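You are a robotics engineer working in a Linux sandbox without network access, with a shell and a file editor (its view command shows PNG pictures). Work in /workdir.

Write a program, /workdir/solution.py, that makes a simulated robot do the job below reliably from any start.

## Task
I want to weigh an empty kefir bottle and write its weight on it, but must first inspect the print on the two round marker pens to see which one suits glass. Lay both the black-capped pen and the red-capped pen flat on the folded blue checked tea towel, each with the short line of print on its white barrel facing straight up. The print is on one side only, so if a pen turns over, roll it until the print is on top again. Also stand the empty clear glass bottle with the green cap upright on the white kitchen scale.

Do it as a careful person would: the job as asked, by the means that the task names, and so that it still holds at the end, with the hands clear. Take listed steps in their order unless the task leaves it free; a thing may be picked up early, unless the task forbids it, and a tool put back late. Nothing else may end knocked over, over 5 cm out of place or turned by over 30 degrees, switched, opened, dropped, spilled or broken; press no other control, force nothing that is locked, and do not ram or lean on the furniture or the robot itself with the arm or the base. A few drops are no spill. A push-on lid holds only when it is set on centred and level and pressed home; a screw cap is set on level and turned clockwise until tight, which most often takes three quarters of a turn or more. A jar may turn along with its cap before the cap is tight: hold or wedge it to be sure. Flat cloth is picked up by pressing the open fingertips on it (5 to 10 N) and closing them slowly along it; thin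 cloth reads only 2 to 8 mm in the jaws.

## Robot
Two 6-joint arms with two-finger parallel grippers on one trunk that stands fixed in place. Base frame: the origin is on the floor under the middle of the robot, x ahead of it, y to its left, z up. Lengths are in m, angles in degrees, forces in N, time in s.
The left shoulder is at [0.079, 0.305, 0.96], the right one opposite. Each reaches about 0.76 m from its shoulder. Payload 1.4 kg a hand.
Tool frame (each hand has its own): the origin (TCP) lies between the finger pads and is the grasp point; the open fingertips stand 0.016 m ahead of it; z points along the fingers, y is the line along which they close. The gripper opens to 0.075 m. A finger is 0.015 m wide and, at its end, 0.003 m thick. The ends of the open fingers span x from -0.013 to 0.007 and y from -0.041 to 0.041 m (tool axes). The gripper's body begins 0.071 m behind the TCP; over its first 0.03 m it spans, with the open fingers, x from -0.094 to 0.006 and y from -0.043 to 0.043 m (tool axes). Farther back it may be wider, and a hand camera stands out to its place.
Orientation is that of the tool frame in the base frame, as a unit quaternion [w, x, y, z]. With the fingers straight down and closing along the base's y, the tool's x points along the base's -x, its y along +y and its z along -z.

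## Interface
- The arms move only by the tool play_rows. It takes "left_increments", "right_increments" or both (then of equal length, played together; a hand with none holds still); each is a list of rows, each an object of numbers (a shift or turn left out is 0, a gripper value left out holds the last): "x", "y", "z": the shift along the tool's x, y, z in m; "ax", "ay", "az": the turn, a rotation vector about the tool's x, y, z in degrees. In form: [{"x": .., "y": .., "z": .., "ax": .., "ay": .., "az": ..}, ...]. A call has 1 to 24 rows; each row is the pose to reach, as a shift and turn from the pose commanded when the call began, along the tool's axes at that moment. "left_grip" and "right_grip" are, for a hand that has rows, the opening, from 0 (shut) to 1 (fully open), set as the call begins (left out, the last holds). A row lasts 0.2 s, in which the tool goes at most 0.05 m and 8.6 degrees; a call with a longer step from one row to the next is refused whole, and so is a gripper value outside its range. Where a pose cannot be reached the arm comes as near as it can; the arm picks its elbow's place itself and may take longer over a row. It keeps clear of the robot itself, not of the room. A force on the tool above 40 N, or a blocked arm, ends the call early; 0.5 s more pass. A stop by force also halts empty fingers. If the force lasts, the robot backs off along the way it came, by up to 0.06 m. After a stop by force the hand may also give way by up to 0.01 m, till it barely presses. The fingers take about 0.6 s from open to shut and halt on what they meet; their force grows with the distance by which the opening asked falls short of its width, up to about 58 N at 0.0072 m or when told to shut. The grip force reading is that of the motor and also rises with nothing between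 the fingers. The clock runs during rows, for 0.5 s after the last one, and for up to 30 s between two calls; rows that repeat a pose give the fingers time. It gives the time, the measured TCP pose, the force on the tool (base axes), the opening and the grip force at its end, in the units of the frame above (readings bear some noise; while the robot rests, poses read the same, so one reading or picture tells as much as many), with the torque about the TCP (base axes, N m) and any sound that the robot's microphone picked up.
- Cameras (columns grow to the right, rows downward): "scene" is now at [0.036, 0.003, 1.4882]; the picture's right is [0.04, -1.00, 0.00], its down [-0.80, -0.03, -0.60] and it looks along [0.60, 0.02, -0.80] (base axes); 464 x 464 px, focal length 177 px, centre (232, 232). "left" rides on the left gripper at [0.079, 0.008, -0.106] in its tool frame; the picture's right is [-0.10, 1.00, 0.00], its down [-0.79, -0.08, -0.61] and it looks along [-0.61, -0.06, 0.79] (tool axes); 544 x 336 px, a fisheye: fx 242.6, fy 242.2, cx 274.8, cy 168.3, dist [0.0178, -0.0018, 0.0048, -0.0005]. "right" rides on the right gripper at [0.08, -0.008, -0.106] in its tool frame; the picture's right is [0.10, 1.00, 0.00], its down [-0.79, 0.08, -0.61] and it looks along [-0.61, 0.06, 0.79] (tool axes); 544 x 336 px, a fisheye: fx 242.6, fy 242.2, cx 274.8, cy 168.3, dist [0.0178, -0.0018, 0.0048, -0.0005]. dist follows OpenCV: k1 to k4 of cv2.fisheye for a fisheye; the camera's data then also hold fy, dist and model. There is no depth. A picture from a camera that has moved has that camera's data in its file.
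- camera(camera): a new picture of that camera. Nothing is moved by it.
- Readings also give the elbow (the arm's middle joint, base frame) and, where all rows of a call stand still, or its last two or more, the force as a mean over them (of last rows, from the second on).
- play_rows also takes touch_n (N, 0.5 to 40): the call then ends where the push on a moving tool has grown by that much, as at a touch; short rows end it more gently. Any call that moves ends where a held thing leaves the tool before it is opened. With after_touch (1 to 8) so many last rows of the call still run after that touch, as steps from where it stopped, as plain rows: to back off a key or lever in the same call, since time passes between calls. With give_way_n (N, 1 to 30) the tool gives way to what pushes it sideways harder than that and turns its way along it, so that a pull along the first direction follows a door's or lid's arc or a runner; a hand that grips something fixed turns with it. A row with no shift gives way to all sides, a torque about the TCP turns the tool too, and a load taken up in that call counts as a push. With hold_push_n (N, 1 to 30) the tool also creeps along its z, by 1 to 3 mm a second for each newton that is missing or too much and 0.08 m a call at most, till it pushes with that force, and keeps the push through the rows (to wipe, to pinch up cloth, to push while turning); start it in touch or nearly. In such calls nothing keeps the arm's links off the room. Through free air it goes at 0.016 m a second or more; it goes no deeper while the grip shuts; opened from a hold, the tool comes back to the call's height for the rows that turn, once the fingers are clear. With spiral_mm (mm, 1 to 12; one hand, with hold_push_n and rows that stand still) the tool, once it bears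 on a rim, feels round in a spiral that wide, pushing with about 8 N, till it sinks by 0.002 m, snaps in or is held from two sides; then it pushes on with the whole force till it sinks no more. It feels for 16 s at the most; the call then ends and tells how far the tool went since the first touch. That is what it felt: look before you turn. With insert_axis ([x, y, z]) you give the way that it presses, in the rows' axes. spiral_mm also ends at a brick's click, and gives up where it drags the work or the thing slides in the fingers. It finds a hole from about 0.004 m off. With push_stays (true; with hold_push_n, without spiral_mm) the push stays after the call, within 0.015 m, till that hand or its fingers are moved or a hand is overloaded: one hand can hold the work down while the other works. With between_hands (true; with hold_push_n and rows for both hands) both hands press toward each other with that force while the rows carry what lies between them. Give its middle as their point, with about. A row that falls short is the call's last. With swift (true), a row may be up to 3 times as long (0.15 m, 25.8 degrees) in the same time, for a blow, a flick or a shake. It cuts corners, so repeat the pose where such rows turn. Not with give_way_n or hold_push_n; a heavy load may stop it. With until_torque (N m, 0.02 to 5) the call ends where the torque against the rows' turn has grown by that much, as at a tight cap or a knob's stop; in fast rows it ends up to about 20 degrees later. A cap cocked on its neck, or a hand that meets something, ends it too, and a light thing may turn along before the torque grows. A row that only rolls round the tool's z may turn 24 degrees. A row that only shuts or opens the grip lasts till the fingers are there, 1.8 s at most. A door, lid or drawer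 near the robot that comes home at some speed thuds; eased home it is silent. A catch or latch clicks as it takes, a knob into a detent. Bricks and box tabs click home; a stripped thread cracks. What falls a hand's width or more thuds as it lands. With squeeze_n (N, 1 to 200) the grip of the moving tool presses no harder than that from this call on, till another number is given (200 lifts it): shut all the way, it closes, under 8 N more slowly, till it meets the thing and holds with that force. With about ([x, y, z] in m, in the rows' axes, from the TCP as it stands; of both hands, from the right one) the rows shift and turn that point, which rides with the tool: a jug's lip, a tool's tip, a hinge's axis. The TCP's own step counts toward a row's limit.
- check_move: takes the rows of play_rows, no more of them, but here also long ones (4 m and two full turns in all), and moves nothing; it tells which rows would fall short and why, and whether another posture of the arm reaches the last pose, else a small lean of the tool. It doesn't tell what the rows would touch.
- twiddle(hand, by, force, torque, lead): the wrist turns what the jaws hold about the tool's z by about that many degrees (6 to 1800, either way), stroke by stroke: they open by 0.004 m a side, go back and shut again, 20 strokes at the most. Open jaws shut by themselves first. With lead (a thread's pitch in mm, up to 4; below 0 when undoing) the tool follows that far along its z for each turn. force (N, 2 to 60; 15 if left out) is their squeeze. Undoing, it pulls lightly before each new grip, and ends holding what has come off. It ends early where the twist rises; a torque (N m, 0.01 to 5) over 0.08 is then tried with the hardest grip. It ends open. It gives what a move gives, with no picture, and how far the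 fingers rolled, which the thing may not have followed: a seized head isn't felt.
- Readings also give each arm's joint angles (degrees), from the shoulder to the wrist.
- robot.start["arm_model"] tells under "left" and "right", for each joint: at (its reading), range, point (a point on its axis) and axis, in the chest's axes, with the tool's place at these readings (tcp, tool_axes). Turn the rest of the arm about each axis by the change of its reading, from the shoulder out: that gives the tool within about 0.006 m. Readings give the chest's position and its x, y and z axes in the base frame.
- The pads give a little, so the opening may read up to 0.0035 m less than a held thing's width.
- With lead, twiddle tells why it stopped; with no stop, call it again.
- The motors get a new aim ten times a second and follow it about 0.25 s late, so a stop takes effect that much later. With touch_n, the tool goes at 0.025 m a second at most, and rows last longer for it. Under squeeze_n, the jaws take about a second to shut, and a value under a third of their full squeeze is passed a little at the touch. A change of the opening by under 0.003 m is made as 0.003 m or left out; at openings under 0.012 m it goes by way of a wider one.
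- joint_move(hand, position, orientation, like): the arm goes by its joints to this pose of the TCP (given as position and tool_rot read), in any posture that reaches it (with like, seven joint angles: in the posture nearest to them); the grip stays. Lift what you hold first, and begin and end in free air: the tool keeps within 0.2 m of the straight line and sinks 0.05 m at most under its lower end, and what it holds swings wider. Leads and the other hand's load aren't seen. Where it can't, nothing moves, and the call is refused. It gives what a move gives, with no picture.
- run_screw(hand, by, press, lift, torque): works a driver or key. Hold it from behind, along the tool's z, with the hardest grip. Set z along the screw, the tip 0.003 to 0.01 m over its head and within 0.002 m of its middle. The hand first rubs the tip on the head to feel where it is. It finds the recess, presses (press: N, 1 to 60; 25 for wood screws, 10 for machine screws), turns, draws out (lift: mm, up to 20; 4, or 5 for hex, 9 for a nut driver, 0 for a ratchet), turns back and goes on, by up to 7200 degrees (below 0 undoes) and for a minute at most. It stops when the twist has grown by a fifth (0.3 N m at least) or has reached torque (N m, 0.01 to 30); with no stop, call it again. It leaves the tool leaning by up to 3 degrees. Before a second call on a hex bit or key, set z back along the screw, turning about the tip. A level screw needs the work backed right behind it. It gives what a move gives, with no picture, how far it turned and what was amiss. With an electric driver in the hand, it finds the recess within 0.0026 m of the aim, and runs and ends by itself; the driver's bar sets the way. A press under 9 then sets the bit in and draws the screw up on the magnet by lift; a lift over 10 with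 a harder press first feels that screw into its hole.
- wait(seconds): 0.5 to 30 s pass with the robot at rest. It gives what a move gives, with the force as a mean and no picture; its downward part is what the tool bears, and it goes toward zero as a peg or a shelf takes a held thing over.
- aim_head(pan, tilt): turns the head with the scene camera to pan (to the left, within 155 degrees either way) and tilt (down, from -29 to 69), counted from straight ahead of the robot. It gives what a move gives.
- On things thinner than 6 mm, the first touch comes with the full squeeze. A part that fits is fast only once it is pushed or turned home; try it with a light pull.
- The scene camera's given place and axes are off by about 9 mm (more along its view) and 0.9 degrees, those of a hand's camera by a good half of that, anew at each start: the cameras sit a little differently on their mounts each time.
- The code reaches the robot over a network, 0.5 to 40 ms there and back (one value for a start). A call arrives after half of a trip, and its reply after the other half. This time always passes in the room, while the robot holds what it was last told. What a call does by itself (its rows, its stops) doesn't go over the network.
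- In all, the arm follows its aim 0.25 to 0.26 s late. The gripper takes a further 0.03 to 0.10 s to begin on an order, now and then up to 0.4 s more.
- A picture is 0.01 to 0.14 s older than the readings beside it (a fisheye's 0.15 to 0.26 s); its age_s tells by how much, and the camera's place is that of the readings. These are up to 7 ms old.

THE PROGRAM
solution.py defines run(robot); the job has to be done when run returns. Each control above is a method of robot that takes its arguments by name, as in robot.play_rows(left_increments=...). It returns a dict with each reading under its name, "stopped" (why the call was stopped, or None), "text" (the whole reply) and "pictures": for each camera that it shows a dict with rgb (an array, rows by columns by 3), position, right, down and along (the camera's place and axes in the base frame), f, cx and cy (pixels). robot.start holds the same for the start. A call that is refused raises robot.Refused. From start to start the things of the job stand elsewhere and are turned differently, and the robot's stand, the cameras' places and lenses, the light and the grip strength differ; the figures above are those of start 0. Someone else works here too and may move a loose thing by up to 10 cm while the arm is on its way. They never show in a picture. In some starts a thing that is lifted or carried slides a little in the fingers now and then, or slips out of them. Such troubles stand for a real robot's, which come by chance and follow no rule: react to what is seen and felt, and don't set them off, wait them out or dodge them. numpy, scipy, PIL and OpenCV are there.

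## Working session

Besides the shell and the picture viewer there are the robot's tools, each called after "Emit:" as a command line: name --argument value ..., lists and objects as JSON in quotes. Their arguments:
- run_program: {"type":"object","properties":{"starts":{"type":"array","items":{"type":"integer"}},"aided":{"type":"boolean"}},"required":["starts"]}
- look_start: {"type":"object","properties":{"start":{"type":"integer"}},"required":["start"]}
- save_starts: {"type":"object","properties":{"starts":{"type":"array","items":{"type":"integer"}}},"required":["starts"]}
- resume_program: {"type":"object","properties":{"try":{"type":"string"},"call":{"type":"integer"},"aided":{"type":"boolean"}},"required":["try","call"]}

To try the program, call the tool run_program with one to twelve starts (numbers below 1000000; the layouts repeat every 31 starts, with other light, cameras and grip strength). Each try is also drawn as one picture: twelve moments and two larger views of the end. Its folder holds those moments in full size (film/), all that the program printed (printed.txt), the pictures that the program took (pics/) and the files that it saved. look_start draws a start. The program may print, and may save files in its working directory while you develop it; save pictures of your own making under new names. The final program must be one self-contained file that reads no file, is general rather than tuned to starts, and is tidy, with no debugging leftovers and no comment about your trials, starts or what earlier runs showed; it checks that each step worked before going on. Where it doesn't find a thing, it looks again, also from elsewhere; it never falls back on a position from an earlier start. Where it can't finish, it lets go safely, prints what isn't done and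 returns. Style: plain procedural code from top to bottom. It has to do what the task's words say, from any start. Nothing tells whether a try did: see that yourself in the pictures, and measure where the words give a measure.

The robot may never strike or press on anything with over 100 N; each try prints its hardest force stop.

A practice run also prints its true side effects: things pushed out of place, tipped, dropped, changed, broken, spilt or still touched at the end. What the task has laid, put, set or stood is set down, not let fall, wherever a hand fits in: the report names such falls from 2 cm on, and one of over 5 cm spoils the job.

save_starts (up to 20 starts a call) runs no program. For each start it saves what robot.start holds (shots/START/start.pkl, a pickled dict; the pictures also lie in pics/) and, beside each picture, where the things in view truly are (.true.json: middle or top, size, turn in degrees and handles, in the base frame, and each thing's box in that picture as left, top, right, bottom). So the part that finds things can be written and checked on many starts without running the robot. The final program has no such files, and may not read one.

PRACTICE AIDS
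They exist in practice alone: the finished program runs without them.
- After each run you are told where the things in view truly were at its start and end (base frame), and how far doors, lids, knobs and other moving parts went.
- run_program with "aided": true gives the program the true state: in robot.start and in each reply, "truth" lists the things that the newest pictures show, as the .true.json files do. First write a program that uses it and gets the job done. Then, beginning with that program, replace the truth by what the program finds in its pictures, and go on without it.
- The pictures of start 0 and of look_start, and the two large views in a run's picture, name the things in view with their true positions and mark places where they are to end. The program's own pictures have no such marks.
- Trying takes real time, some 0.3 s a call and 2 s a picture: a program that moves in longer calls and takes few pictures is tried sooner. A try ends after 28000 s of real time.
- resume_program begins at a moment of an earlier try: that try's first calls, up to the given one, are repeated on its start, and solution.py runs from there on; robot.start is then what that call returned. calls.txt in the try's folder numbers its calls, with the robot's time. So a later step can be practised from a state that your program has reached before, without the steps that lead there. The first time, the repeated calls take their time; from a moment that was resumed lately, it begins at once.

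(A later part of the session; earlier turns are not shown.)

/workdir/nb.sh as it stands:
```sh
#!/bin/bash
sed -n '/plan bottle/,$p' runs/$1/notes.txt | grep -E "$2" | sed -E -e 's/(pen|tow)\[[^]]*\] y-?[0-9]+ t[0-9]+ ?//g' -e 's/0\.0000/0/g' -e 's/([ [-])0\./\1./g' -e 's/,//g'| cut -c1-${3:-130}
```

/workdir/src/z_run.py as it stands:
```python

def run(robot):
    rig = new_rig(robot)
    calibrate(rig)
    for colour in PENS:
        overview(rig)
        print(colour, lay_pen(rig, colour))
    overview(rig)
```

```bash
cd /workdir && for s in 30 24 8; do echo == $s; ./nb.sh 010_start$s "CAM|cap in|gripped|route|STOP" | sed -E 's/shift \[[^]]*\]//' | head -20; grep height runs/010_start$s/notes.txt | awk '{printf "%.0f/%.0f/%.1f ",$4,$6,$8}'; done
```

```text
== 30
15 38.9 CAM left bot[.767 .15 1.023] y53 t0
17 42.2 CAM left bot[.767 .15 1.023] y53 t0
19 44.4 CAM left bot[.767 .15 1.023] y53 t0
22 48.6 cap in tool [-10.43 .2493 -5.76] [98 -.012 -.0050]
24 50.8 gripped .0346 46.2
24 50.8 route [.767 .1472 .91] [.6725 .1276 .919] [.548 .318 .928] .04
33 62.5 CAM left bot[.764 .153 1.074] y53 t1
37 67.2 CAM left bot[.719 .145 1.059] y52 t1
39 69.4 CAM left bot[.673 .135 1.07] y50 t1
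41 71.8 CAM left bot[.641 .176 1.065] y53 t1
43 74.2 CAM left bot[.606 .229 1.064] y58 t1
45 76.7 CAM left bot[.579 .277 1.063] y62 t1
47 79.1 CAM left bot[.548 .323 1.068] y68 t1
59 91.4 CAM left bot[.548 .326 1.042] y68 t2
64 101.0 CAM scene bot[.55 .328 1.041] y68 t0
-39/-10/-0.0 -38/3/-1.4 -37/18/-2.2 -36/32/-1.8 -36/47/-1.7 -36/61/-2.0 -28/68/-1.2 -7/62/0.6 -19/66/-1.1 -6/68/-0.5 53/42/0.9 45/43/-0.0 42/39/0.2 39/35/0.4 32/35/-0.1 27/33/-0.2 26/27/1.2 26/19/1.8 26/13/1.8 26/6/1.6 25/-1/1.4 == 24
18 45.0 CAM left bot[.749 -.001 1.023] y-176 t0
20 48.1 CAM left bot[.749 -.001 1.023] y-176 t0
22 50.3 CAM left bot[.749 -.001 1.023] y-176 t0
26 56.1 cap in tool [-6.017 .09473 4.16] [113 -.0040 .0040]
28 58.3 gripped .0348 53
28 58.3 route [.747 .0036 .91] [.6685 .1378 .919] [.59 .272 .928] .04
36 68.8 CAM left bot[.742 .001 1.061] y-177 t1
37 71.3 STOPPED stopped in row 7 (left hand): the arm was blocked; the commanded pose is now the measured one []
44 88.9 CAM left bot[.606 .247 1.026] y-159 t11
49 99.1 CAM scene bot[.615 .225 1.023] y-160 t0
51 106.7 CAM left bot[.615 .225 1.023] y-160 t0
53 109.6 CAM left bot[.615 .225 1.023] y-160 t0
55 111.8 CAM left bot[.615 .225 1.023] y-160 t0
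61 119.1 cap in tool [-8.19 -.3395 -10.51] [90 -.014 -.011]
63 121.2 gripped .034 53
63 121.2 route [.6123 .2276 .91] [.5937 .2843 .919] [.5751 .3411 .928] .04
70 130.5 CAM left bot[.616 .23 1.05] y-157 t1
72 132.9 CAM left bot[.601 .284 1.067] y-152 t1
74 135.6 CAM left bot[.577 .339 1.053] y-146 t1
82 143.6 CAM left bot[.58 .34 1.041] y-147 t0
-42/10/-1.0 -37/19/-1.0 -40/37/-2.3 -39/50/-2.3 -39/64/-2.3 -28/66/-0.5 -17/68/0.1 39/0/-0.8 22/10/-0.1 22/4/1.1 22/-3/1.2 -34/-18/1.5 -32/-5/-1.0 -32/10/-2.8 -31/24/-2.8 -28/37/-2.1 -27/50/-2.0 45/33/-0.3 36/35/-1.0 34/30/0.7 32/24/1.0 32/17/1.1 32/11/1.2 32/4/1.2 == 8
18 43.8 CAM right bot[.752 -.066 1.023] y84 t0
20 46.8 CAM right bot[.752 -.066 1.023] y84 t0
22 48.8 CAM right bot[.752 -.066 1.023] y84 t0
24 52.1 cap in tool [-11.62 -.08872 -4.669] [98 -.012 -.0050]
26 54.4 gripped .0347 45.7
26 54.4 route [.7324 -.078 .91] [.6552 .04 .919] [.578 .158 .928] .04
34 65.2 CAM right bot[.751 -.066 1.068] y83 t2
37 69.0 CAM right bot[.728 -.027 1.058] y87 t0
39 71.3 CAM right bot[.702 .015 1.06] y91 t1
41 73.4 CAM right bot[.678 .051 1.055] y94 t0
43 75.7 CAM right bot[.653 .092 1.056] y99 t0
45 77.9 CAM right bot[.624 .13 1.062] y102 t1
47 80.2 CAM right bot[.599 .17 1.071] y106 t2
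60 93.9 CAM right bot[.599 .171 1.041] y106 t0
66 104.6 CAM scene bot[.599 .171 1.041] y106 t0
-40/-7/-0.5 -38/7/-1.6 -37/21/-2.0 -36/35/-1.6 -37/50/-2.1 -35/63/-1.7 -24/67/-0.7 -15/64/-1.6 61/46/1.3 56/44/0.4 45/48/-0.6 32/55/-0.4 32/48/1.0 32/41/1.0 30/35/0.8 30/28/0.8 30/22/0.8 29/16/0.5 29/8/2.1 29/2/1.7 
```

```bash
cd /workdir && ls && wc -l src/*.py dev/*.py && cat build.sh && cat src/a_head.py
```

```text
__pycache__
build.sh
dev
e.py
grid.py
mont.py
nb.sh
nn.sh
off.py
pics
rep.py
runs
shots
solution.py
src
start0
t1.py
t10.py
t11.py
t12.py
t13.py
t14.py
t2.py
t3.py
t4.py
t5.py
t6.py
t7.py
t8.py
t9.py
tab.py
tl.py
v
  177 src/a_head.py
  531 src/b_vision.py
  177 src/c_motion.py
  159 src/d_survey.py
  345 src/e_pens.py
  181 src/f_bottle.py
    8 src/z_run.py
   26 dev/e1.py
   25 dev/e2.py
   29 dev/harness.py
   28 dev/kin.py
   46 dev/lib0.py
    6 dev/only_bottle.py
   19 dev/probe_bottle.py
 1757 total
#!/bin/bash
# ./build.sh [runfile]  : development build
cd /workdir; cat src/[a-y]_*.py ${1:-src/z_run.py} dev/harness.py > solution.py; python3 -m py_compile solution.py
"""Lays two marker pens on a tea towel, print up, and stands a glass bottle on a kitchen scale.

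The head camera's picture of the speckled counter serves as a map.  Each hand picture is matched
to that map, which tells where the soft arm truly is, and the fingers in the picture tell how the
camera sits on the hand.  Lengths are in metres and angles in degrees.  A pose is a pair of a
position and a rotation matrix.
"""
import cv2
import numpy as np
from scipy.optimize import least_squares
from scipy.spatial.transform import Rotation

# The robot
HANDS = ('left', 'right')
OUTWARD = {'left': 1, 'right': -1}
ARM_BASE = {'left': np.array([0.06, 0.3, 0.96]), 'right': np.array([0.06, -0.3, 0.96])}
SHOULDER_OUT, UPPER_ARM, FOREARM, WRIST = 0.02, 0.264, 0.2522, 0.074
ELBOW_STRAIGHT = 13.75
TOOL_OFFSET = np.array([0.044, 0.0, 0.1665])
JOINT_LOW = np.array([-100.0, -40.0, 20.0, -87.0, -87.0, -117.0])
JOINT_HIGH = np.array([100.0, 110.0, 150.0, 87.0, 87.0, 117.0])
FULL_OPENING = 0.075
FINGERTIP = np.array([0.003, 0.0, 0.016])
# A finger in the tool frame: along z, its thickness and the x of its pad's flared edge.
FINGER_Z = np.array([-0.040, -0.032, -0.024, -0.016, -0.008, 0.0, 0.008, 0.016])
FINGER_THICKNESS = np.array([0.0192, 0.016, 0.0125, 0.009, 0.0061, 0.005, 0.0038, 0.0024])
FINGER_FLARE = np.array([-0.0543, -0.0462, -0.0378, -0.0308, -0.0247, -0.0178, -0.0092, 0.0006])
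# Balls (x, y, z, radius) in the tool frame that cover the hand; the last one is its camera.
HAND_BALLS = np.array([
    [-0.010, 0.020, -0.010, 0.024], [-0.010, -0.020, -0.010, 0.024],
    [-0.040, 0.025, -0.052, 0.030], [-0.040, -0.025, -0.052, 0.030],
    [-0.074, 0.030, -0.085, 0.028], [-0.074, -0.030, -0.085, 0.028],
    [-0.012, 0.030, -0.075, 0.028], [-0.012, -0.030, -0.075, 0.028],
    [-0.052, 0.0, -0.120, 0.045], [-0.044, 0.0, -0.166, 0.042],
    [0.035, 0.0, -0.118, 0.015], [0.087, 0.0, -0.115, 0.020]])

# The things
PENS = ('black', 'red')
COUNTER_Z = 0.91
TOWEL_SIZE, TOWEL_HEIGHT = (0.161, 0.161), 0.0165
SCALE_SIZE, SCALE_HEIGHT, PAN_OFFSET = (0.22, 0.17), 0.018, 0.018
PEN_HALF, PEN_RADIUS = 0.0675, 0.0087
BARREL_FROM, BARREL_TO, BARREL_RADIUS = -0.0586, 0.0185, 0.0081
PRINT_FROM, PRINT_TO, INK_OFFSET = -0.029, -0.010, 8.7
BOTTLE_RADIUS, BOTTLE_HEIGHT = 0.033, 0.229
CAP_RADIUS, CAP_LENGTH, CAP_HEIGHT = 0.018, 0.016, 0.221
BOWL_RADIUS, BOWL_HEIGHT = 0.056, 0.059
GRANITE_COLOUR = np.array([0.725, 0.625, 0.465])

# The map of the counter
CELL = 0.002
MAP_ORIGIN = np.array([0.2, -0.8])
MAP_XY = MAP_ORIGIN + CELL * np.moveaxis(np.mgrid[:400, :800], 0, -1)

UP = np.array([0.0, 0.0, 1.0])


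# ---------------------------------------------------------------- geometry

def unit(v):
    return v / (np.linalg.norm(v, axis=-1, keepdims=True) + 1e-12)


def wrap(angle):
    return (angle + 180.0) % 360.0 - 180.0


def turn(axis, angle):
    """Rotation matrices about the axis with this index, for one angle or an array of them."""
    a = np.radians(np.asarray(angle, float))
    i, j = (axis + 1) % 3, (axis + 2) % 3
    matrix = np.zeros(a.shape + (3, 3))
    matrix[..., axis, axis] = 1.0
    matrix[..., i, i] = matrix[..., j, j] = np.cos(a)
    matrix[..., j, i], matrix[..., i, j] = np.sin(a), -np.sin(a)
    return matrix


def from_rotvec(vector):
    return Rotation.from_rotvec(vector, degrees=True).as_matrix()


def to_rotvec(matrix):
    return Rotation.from_matrix(matrix).as_rotvec(degrees=True)


def apply(matrix, vector):
    return np.einsum('...ij,...j->...i', matrix, vector)


def heading_vector(heading):
    return turn(2, heading)[..., 0]


def heading_of(vector):
    return np.degrees(np.arctan2(vector[..., 1], vector[..., 0]))


def at_height(place, z):
    place = np.asarray(place, float)
    return np.concatenate([place[..., :2], np.full(place.shape[:-1] + (1,), z)], -1)


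def flat_distance(a, b):
    return np.linalg.norm(a[..., :2] - b[..., :2], axis=-1)


def hand_axes(heading, tilt, lean=0.0):
    """Fingers down, then tilted ahead toward the heading, then leaned about the heading."""
    return turn(2, heading) @ turn(0, lean) @ turn(1, 180.0 - np.asarray(tilt, float))


def inside_by(slab, points):
    """How far points lie within the outline of the towel or scale (below 0: outside)."""
    local = (points[..., :2] - slab['centre'][:2]) @ turn(2, slab['heading'])[:2, :2]
    return np.min(np.array(slab['size']) / 2 - np.abs(local), axis=-1)


def pen_points(centre, heading, count=7):
    along = np.linspace(-PEN_HALF, PEN_HALF, count)[:, None]
    return centre[..., None, :] + along * heading_vector(heading)[..., None, :]


# ---------------------------------------------------------------- kinematics

def joints_for(hand, position, axes, elbow_range=(0.0, 200.0)):
    """Joint angles for poses; the elbow stops at the end of its range if one is too far or near."""
    wrist = position - apply(axes, TOOL_OFFSET) - ARM_BASE[hand]
    swing = heading_of(wrist)
    local = turn(2, -swing) @ axes
    pitch = np.arctan2(local[..., 0, 2], local[..., 2, 2]) % (2 * np.pi)
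    sideways = np.arcsin(np.clip(local[..., 1, 2], -1, 1))
    roll = np.arctan2(local[..., 1, 0], local[..., 1, 1])
    out = np.hypot(wrist[..., 0], wrist[..., 1]) - SHOULDER_OUT - WRIST * np.sin(pitch)
    up = wrist[..., 2] - WRIST * np.cos(pitch)
    cosine = (out ** 2 + up ** 2 - UPPER_ARM ** 2 - FOREARM ** 2) / (2 * UPPER_ARM * FOREARM)
    bend = np.clip(np.arccos(np.clip(cosine, -1, 1)),
                   *np.radians(np.array(elbow_range) - ELBOW_STRAIGHT))
    shoulder = np.arctan2(out, up) - np.arctan2(FOREARM * np.sin(bend),
                                                UPPER_ARM + FOREARM * np.cos(bend))
    angles = [np.radians(swing), shoulder, bend, pitch - shoulder - bend, sideways, roll]
    return np.degrees(np.stack(angles, -1)) + [0, 0, ELBOW_STRAIGHT, -ELBOW_STRAIGHT, 0, 0]


def arm_chain(hand, joints):
    """The shoulder, the elbow and the two wrist points, and the axes of the last wrist link."""
    swing = turn(2, joints[..., 0])
    points = [ARM_BASE[hand] + SHOULDER_OUT * swing[..., 0]]
    slopes = np.cumsum(joints[..., 1:4], -1) - [0, ELBOW_STRAIGHT, 0]
    for i, length in enumerate((UPPER_ARM, FOREARM, WRIST)):
        link = swing @ turn(1, slopes[..., i])
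        points.append(points[-1] + length * link[..., 2])
    return points, link


def pose_for(hand, joints):
    points, link = arm_chain(hand, joints)
    axes = link @ turn(0, -joints[..., 4]) @ turn(2, joints[..., 5])
    return points[-1] + apply(axes, TOOL_OFFSET), axes


def joint_margin(hand, position, axes):
    """Degrees that are left to the nearest joint limit (below 0: out of reach)."""
    joints = joints_for(hand, position, axes)
    return np.minimum(joints - JOINT_LOW, JOINT_HIGH - joints).min(-1)


def arm_balls(hand, position, axes):
    """Middles and radii of balls that cover the hand and the arm."""
    (shoulder, elbow, wrist, hub), link = arm_chain(hand, joints_for(hand, position, axes))
    arm = [hub + 0.065 * link[..., 0], wrist + 0.04 * link[..., 0]]
    arm += [wrist + share * (elbow - wrist) for share in np.linspace(0, 1, 6)]
    arm += [elbow + share * (shoulder - elbow) for share in (0.2, 0.4, 0.6, 0.8)]
    on_hand = position[..., None, :] + apply(axes[..., None, :, :], HAND_BALLS[:, :3])
    radii = np.r_[HAND_BALLS[:, 3], np.full(len(arm), 0.04)]
    return np.concatenate([on_hand, np.stack(arm, -2)], -2), radii
```

```bash
cd /workdir && cat src/c_motion.py src/f_bottle.py src/z_run.py
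```

```text
# ---------------------------------------------------------------- moving

def read_pose(rig, hand):
    w, x, y, z = rig['now'][hand + '_tool_rot']
    return np.array(rig['now'][hand + '_position']), Rotation.from_quat([x, y, z, w]).as_matrix()


def true_pose(rig, hand):
    (position, axes), (shift, twist) = read_pose(rig, hand), rig['error'][hand]
    return position + shift, axes @ twist


def new_rig(robot):
    rig = {'robot': robot, 'now': robot.start, 'mount': {}, 'gain': {}, 'things': {},
           'error': {hand: (np.zeros(3), np.eye(3)) for hand in HANDS}}
    rig['aim'] = {hand: read_pose(rig, hand) for hand in HANDS}
    return rig


def as_read(rig, hand, position, axes):
    """What the arm reads when it truly is at this pose."""
    shift, twist = rig['error'][hand]
    return position - shift, axes @ twist.T


def within_limits(hand, position, axes):
    """The pose itself, or a near one that the joints allow."""
    joints = joints_for(hand, position, axes, (JOINT_LOW[2], JOINT_HIGH[2]))
    return pose_for(hand, np.clip(joints, JOINT_LOW, JOINT_HIGH))


def look(rig, name):
    """A new view from a camera; that of a hand also renews where the hand truly is."""
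    view = make_view(rig, name, rig['robot'].camera(camera=name)['pictures'][name])
    return view if name == 'scene' else locate_hand(rig, name, view)


def play(rig, hand, poses, opening=None, **options):
    """Plays commanded poses, one to a row.  Returns False if the robot stopped on the way."""
    if opening is not None:
        options[hand + '_grip'] = float(np.clip(opening / FULL_OPENING, 0.0, 1.0))
    for first in range(0, len(poses), 24):
        origin, frame = rig['aim'][hand]
        part = poses[first:first + 24]
        rows = [dict(zip(('x', 'y', 'z', 'ax', 'ay', 'az'),
                         np.r_[frame.T @ (position - origin), to_rotvec(frame.T @ axes)].tolist()))
                for position, axes in part]
        reply = rig['now'] = rig['robot'].play_rows(**{hand + '_increments': rows}, **options)
        if reply['stopped'] or any(key.startswith(hand + ' hand out of reach') for key in reply):
            note('STOPPED', reply['stopped'], [(k, v) for k, v in reply.items() if 'reach' in k])  # DEV
            rig['aim'][hand] = read_pose(rig, hand)
            return False
        rig['aim'][hand] = part[-1]
    return True


def set_jaws(rig, hand, opening, **options):
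    return play(rig, hand, [rig['aim'][hand]], opening, **options)


def path_between(hand, start, goal, speed):
    """Poses at 0.2 s intervals: on a straight line where the arm allows, else joint by joint."""
    twist = to_rotvec(start[1].T @ goal[1])
    seconds = max(np.linalg.norm(goal[0] - start[0]) / speed,
                  np.linalg.norm(twist) / min(32.0, 500 * speed))
    count = int(np.ceil(seconds * 1.3 / 0.2)) + 1
    while True:
        even = np.linspace(0.0, 1.0, count + 1)[:, None]
        share = even - 0.3 * np.sin(2 * np.pi * even) / (2 * np.pi)
        positions = start[0] + share * (goal[0] - start[0])
        axes = start[1] @ from_rotvec(share * twist)
        if joint_margin(hand, positions[1:], axes[1:]).min() < -1.0:
            ends = joints_for(hand, *start), joints_for(hand, *goal)
            positions, axes = pose_for(hand, ends[0] + share * (ends[1] - ends[0]))
        positions[1:], axes[1:] = within_limits(hand, positions[1:], axes[1:])
        shifts = np.linalg.norm(np.diff(positions, axis=0), axis=1)
        turns = np.linalg.norm(to_rotvec(axes[:-1].transpose(0, 2, 1) @ axes[1:]), axis=1)
        if (shifts.max() < 0.048 and turns.max() < 8.0) or count > 200:
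            return list(zip(positions[1:], axes[1:]))
        count += 2


def path_through(rig, hand, goals, speed):
    """Commanded poses that lead the hand truly through the goals."""
    poses = [rig['aim'][hand]]
    for goal in goals:
        poses += path_between(hand, poses[-1], within_limits(hand, *as_read(rig, hand, *goal)), speed)
    return poses[1:]


def move(rig, hand, goals, speed=0.06, opening=None):
    return play(rig, hand, path_through(rig, hand, goals, speed), opening)


def bottle_gap(rig, hand, position, axes):
    """The room between the arm at a true pose and the standing bottle."""
    bottle = rig['things'].get('bottle')
    if bottle is None:
        return np.ones(position.shape[:-1])
    middles, radii = arm_balls(hand, position, axes)
    height = middles[..., 2] - bottle['foot'][2]
    girth = np.interp(height - 0.5 * radii, [0.14, 0.2], [BOTTLE_RADIUS, CAP_RADIUS])
    beside = np.maximum(flat_distance(middles, bottle['foot']) - girth, 0.0)
    return (np.hypot(beside, np.maximum(height - BOTTLE_HEIGHT, 0.0)) - radii).min(-1)


def drawn_back(hand, pose, distance):
    """The pose, shifted level toward the arm's base but not closer to it than 0.27 m."""
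    out = at_height(pose[0] - ARM_BASE[hand], 0.0)
    return pose[0] - unit(out) * np.clip(np.linalg.norm(out) - 0.27, 0.0, distance), pose[1]


def travel(rig, hand, goal, speed=0.18, opening=None):
    """Goes to a pose through free air, swinging in toward the robot if the bottle is in the way."""
    start = true_pose(rig, hand)
    best_gap, best_path = -np.inf, None
    enough = min(0.04, bottle_gap(rig, hand, *start), bottle_gap(rig, hand, *goal)) - 0.004
    for distance in (0.0, 0.04, 0.08, 0.14, 0.25):
        detour = [drawn_back(hand, pose, distance) for pose in (start, goal)] if distance else []
        path = path_through(rig, hand, detour + [goal], speed)
        positions, axes = map(np.array, zip(*path))
        gap = bottle_gap(rig, hand, positions + rig['error'][hand][0], axes).min()
        if gap > best_gap + 0.002:
            best_gap, best_path = gap, path
        if gap >= enough:
            break
    note('travel', hand, goal[0], 'gap', best_gap, 'detour', distance)  # DEV
    return play(rig, hand, best_path, opening)


def lag_of(rig, hand):
    """How far the command lies from where the hand is: a shift and a turn in the tool's axes."""
    aim, now = rig['aim'][hand], read_pose(rig, hand)
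    return now[1].T @ (aim[0] - now[0]), to_rotvec(now[1].T @ aim[1])


def nudge(rig, hand, goal, speed=0.03, most_lag=0.012):
    """Shifts the command by what the hand still lacks, so that the joints' lag is made up."""
    shift, twist = lag_of(rig, hand)
    position, axes = within_limits(hand, *as_read(rig, hand, *goal))
    target = within_limits(hand, position + axes @ np.clip(shift, -most_lag, most_lag),
                           axes @ from_rotvec(np.clip(twist, -200 * most_lag, 200 * most_lag)))
    return play(rig, hand, path_between(hand, rig['aim'][hand], target, speed))


def settle(rig, hand, goal, across=0.001, height=0.002, tries=6):
    """Nudges the hand until it is at the goal, across its jaws and in height, within bounds."""
    for _ in range(tries):
        position, axes = true_pose(rig, hand)
        miss = goal[0] - position
        note('  settle', miss @ axes[:, 1] * 1e3, miss * 1e3, to_rotvec(axes.T @ goal[1]))  # DEV
        if (abs(miss @ axes[:, 1]) < across and abs(miss[2]) < height
                and np.linalg.norm(miss) < 0.006 and np.linalg.norm(to_rotvec(axes.T @ goal[1])) < 2):
            break
        if not nudge(rig, hand, goal):
            return False
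    return True


def rise(rig, hand, z, speed=0.08):
    """Takes the hand straight up to at least this height."""
    position, axes = true_pose(rig, hand)
    return position[2] > z - 0.008 or move(rig, hand, [(at_height(position, z), axes)], speed)


def park(rig, hand):
    """Takes the hand out to the side, clear of the counter and of the head camera's view."""
    heading = 50.0 * OUTWARD[hand]
    goal = (at_height(ARM_BASE[hand] + 0.29 * heading_vector(heading), COUNTER_Z + 0.14),
            hand_axes(heading, 15.0))
    for _ in range(3):
        if np.linalg.norm(true_pose(rig, hand)[0] - goal[0]) < 0.05:
            return
        rise(rig, hand, COUNTER_Z + 0.085, 0.12)
        travel(rig, hand, goal, 0.2)



# ---------------------------------------------------------------- the bottle

# Ways to hold the bottle: the hand's tilt, and the x and z of the cap in the tool frame.
BOTTLE_GRIPS = np.array([(tilt, x, z) for tilt in (75, 82, 90, 98, 106, 113)
                         for x, z in ((-0.014, -0.011), (-0.012, -0.005), (-0.008, 0.0), (-0.004, 0.004))])
MOST_SAG = 0.09


def cap_pose(hand, foot, grip):
    """The hand's pose that holds the bottle by its cap, reaching straight out from the base."""
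    axes = hand_axes(heading_of(foot - ARM_BASE[hand]), grip[0])
    return foot + CAP_HEIGHT * UP - apply(axes, np.array([grip[1], 0.0, grip[2]])), axes


def cap_cost(rig, hand, feet, grip):
    """How awkward it is to hold the bottle at these places and to draw back from them."""
    position, axes = cap_pose(hand, feet, grip)
    camera = position + apply(axes, HAND_BALLS[-1, :3])
    cost = 3.0 * (distance_to_bowl(rig, camera) < 0.06) * ramp(camera[..., 2] - COUNTER_Z, 0.1, 0.085)
    position, axes = as_read(rig, hand, position, axes)
    out = unit(at_height(position - ARM_BASE[hand], 0.0))
    for spare, price in ((-0.02, np.inf), (-0.008, 6.0), (-0.004, 2.0), (0.0, 2.0), (0.005, 1.0),
                         (0.012, 0.6), (0.025, 0.3), (-0.08, 2.0)):
        cost = cost + np.where(joint_margin(hand, position + spare * out, axes) > 0, 0.0, price)
    return cost


def plan_bottle_move(rig, hand_on_its_way=None):
    """The best next move of the bottle: onto the scale, or to where the other hand can take it."""
    foot, scale = rig['things']['bottle']['foot'], rig['things']['scale']
    offsets = 0.015 * np.mgrid[-2:3, -2:3, :1].reshape(3, -1).T @ turn(2, scale['heading']).T
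    on_pan = scale['pan'] + offsets
    spots = at_height(MAP_XY[::10, ::10].reshape(-1, 2), COUNTER_Z)
    spots = spots[(map_value(free_room(rig, 'bottle'), spots) > BOTTLE_RADIUS + 0.02)
                  & np.all([flat_distance(spots, ARM_BASE[hand]) < 0.7 for hand in HANDS], 0)]
    goals = np.r_[on_pan, spots]
    against = np.r_[(np.linalg.norm(offsets, axis=1) / 0.025) ** 2, 6 + 9 * flat_distance(spots, foot)]
    best = {'cost': np.inf}
    for hand in HANDS:
        for grip in BOTTLE_GRIPS:
            costs = (cap_cost(rig, hand, foot, grip) + cap_cost(rig, hand, goals, grip) + against
                     + ((grip[0] - 90) / 25) ** 2 + ((grip[2] + 0.011) / 0.011) ** 2
                     + flat_distance(goals, ARM_BASE[hand]) - 7.0 * (hand == hand_on_its_way))
            if costs.min() < best['cost']:
                best = {'cost': costs.min(), 'hand': hand, 'grip': grip, 'goal': goals[costs.argmin()]}
    note('plan bottle', best)  # DEV
    return best if np.isfinite(best['cost']) else None


def bottle_route(rig, start, goal):
    """A corner by which to carry the bottle past the bowl and the pens, and how high to lift it."""
    corners = (start + goal) / 2 + 0.015 * np.mgrid[-10:5, -10:11, :1].reshape(3, -1).T
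    share = np.linspace(0.0, 1.0, 15)[:, None, None]
    points = np.r_[start + share * (corners - start), corners + share * (goal - corners)]
    to_bowl = distance_to_bowl(rig, points) - BOTTLE_RADIUS
    to_pens = np.min([distance_to_pen(rig['things'][pen], points) for pen in PENS], 0) - BOTTLE_RADIUS
    cost = (flat_distance(corners, start) + flat_distance(corners, goal)
            + np.maximum(corners[:, 0] - max(start[0], goal[0]), 0.0) * 10
            + ramp(to_bowl.min(0), 0.035, -0.01) ** 2 + (ramp(to_bowl, 0.035, -0.01) ** 2).mean(0)
            + 0.2 * ramp(to_pens.min(0), 0.025, -0.01) ** 2)
    best = cost.argmin()
    lift = 0.04 if to_pens[:, best].min() > 0.012 else 0.052
    return corners[best], lift if to_bowl[2:, best].min() > 0.003 else BOWL_HEIGHT + 0.02


def holds_bottle(rig, hand):
    return 0.028 < rig['now'][hand + '_opening'] < 0.042


def take_bottle(rig, plan):
    """Closes in on the cap by sight and grips it.  Returns False if it is not where it was."""
    hand, foot = plan['hand'], rig['things']['bottle']['foot']
    cap = foot + CAP_HEIGHT * UP
    for back, speed, reach in ((0.16, 0.15, 0.05), (0.08, 0.06, 0.025), (0.035, 0.05, 0.018)):
        goal = drawn_back(hand, cap_pose(hand, foot, plan['grip']), back)
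        if not travel(rig, hand, goal, speed, FULL_OPENING):
            return False
        seen = see_cap(look(rig, hand), cap, reach)
        if seen is None:
            return False
        shift, twist = rig['error'][hand]
        rig['error'][hand] = (shift + cap - seen, twist)
        renewed = plan_bottle_move(rig, hand)
        if renewed is None or renewed['hand'] != hand:
            return False
        plan.update(renewed)
    goal = cap_pose(hand, foot, plan['grip'])
    if not (move(rig, hand, [goal], 0.04, 0.06) and settle(rig, hand, goal, 0.001, 0.002, 5)):
        return False
    position, axes = true_pose(rig, hand)
    note('cap in tool', axes.T @ (cap - position) * 1e3, plan['grip'])  # DEV
    if (cap - position) @ axes[:, 2] > FINGERTIP[2] - 0.006:
        return False
    set_jaws(rig, hand, 0.0, squeeze_n=50)
    set_jaws(rig, hand, 0.0)
    note('gripped', rig['now'][hand + '_opening'], rig['now'][hand + '_finger_force'])  # DEV
    return holds_bottle(rig, hand)


def sag_of(rig, hand):
    return rig['aim'][hand][0][2] - read_pose(rig, hand)[0][2]


def change_height(rig, hand, goal, step):
    """Takes the held bottle up or down by at most one step, keeping it upright and in place."""
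    z = true_pose(rig, hand)[0][2]
    note('height', (z - goal[0][2]) * 1e3, 'sag', sag_of(rig, hand) * 1e3, to_rotvec(true_pose(rig, hand)[1].T @ goal[1]))  # DEV
    place = at_height(goal[0], np.clip(goal[0][2], z - step, z + step))
    return nudge(rig, hand, (place, goal[1]), 0.03, MOST_SAG) and holds_bottle(rig, hand)


def carry_bottle(rig, plan, start):
    """Lifts the held bottle a little and carries it upright to above its goal."""
    hand, grip = plan['hand'], plan['grip']
    corner, lift = bottle_route(rig, start, plan['goal'])
    note('route', start, corner, plan['goal'], lift)  # DEV
    places = [start]
    for end in (corner, plan['goal']):
        count = int(np.ceil(flat_distance(places[-1], end) / 0.06))
        places += list(np.linspace(places[-1], end, count + 1)[1:])
    for number, place in enumerate(places):
        goal = cap_pose(hand, at_height(place, COUNTER_Z + lift), grip)
        if number and not (nudge(rig, hand, goal, 0.05, MOST_SAG) and holds_bottle(rig, hand)):
            return False
        for _ in range(12):
            if true_pose(rig, hand)[0][2] > goal[0][2] - 0.005:
                break
            if not change_height(rig, hand, goal, 0.015):
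                return False
        else:
            return False
        dev_look(rig, hand, 'carry')  # DEV
    return True


def set_bottle_down(rig, hand, foot, grip):
    """Lowers the held bottle in small steps until the arm no longer sags under its weight."""
    goal = cap_pose(hand, foot - 0.025 * UP, grip)
    for _ in range(30):
        if sag_of(rig, hand) < -0.003 or not change_height(rig, hand, goal, 0.007):
            break


def leave_bottle(rig, hand):
    """Opens the jaws gently and draws the hand back from the cap."""
    for opening in (0.042, FULL_OPENING):
        set_jaws(rig, hand, max(opening, rig['now'][hand + '_opening']))
    position, axes = drawn_back(hand, true_pose(rig, hand), 0.09)
    move(rig, hand, [(position + 0.02 * UP, axes)])


def move_bottle(rig, plan):
    hand = plan['hand']
    if take_bottle(rig, plan):
        carry_bottle(rig, plan, rig['things']['bottle']['foot'])
        if holds_bottle(rig, hand):
            set_bottle_down(rig, hand, plan['goal'], plan['grip'])
            dev_look(rig, hand, 'down')  # DEV
    leave_bottle(rig, hand)


def bottle_is_on_scale(rig):
    bottle, scale = rig['things']['bottle'], rig['things']['scale']
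    return bottle is not None and scale is not None and flat_distance(bottle['foot'], scale['pan']) < 0.04


def stand_bottle(rig):
    """Moves the bottle until the head camera shows it upright on the scale's pan."""
    things = rig['things']
    rig['error'].update(rig['usual_error'])
    for _ in range(6):
        overview(rig)
        if bottle_is_on_scale(rig) or things['bottle'] is None or things['scale'] is None:
            break
        plan = plan_bottle_move(rig)
        if plan is None:
            break
        move_bottle(rig, plan)
    return bottle_is_on_scale(rig)

def run(robot):
    rig = new_rig(robot)
    calibrate(rig)
    for colour in PENS:
        overview(rig)
        print(colour, lay_pen(rig, colour))
    overview(rig)
```

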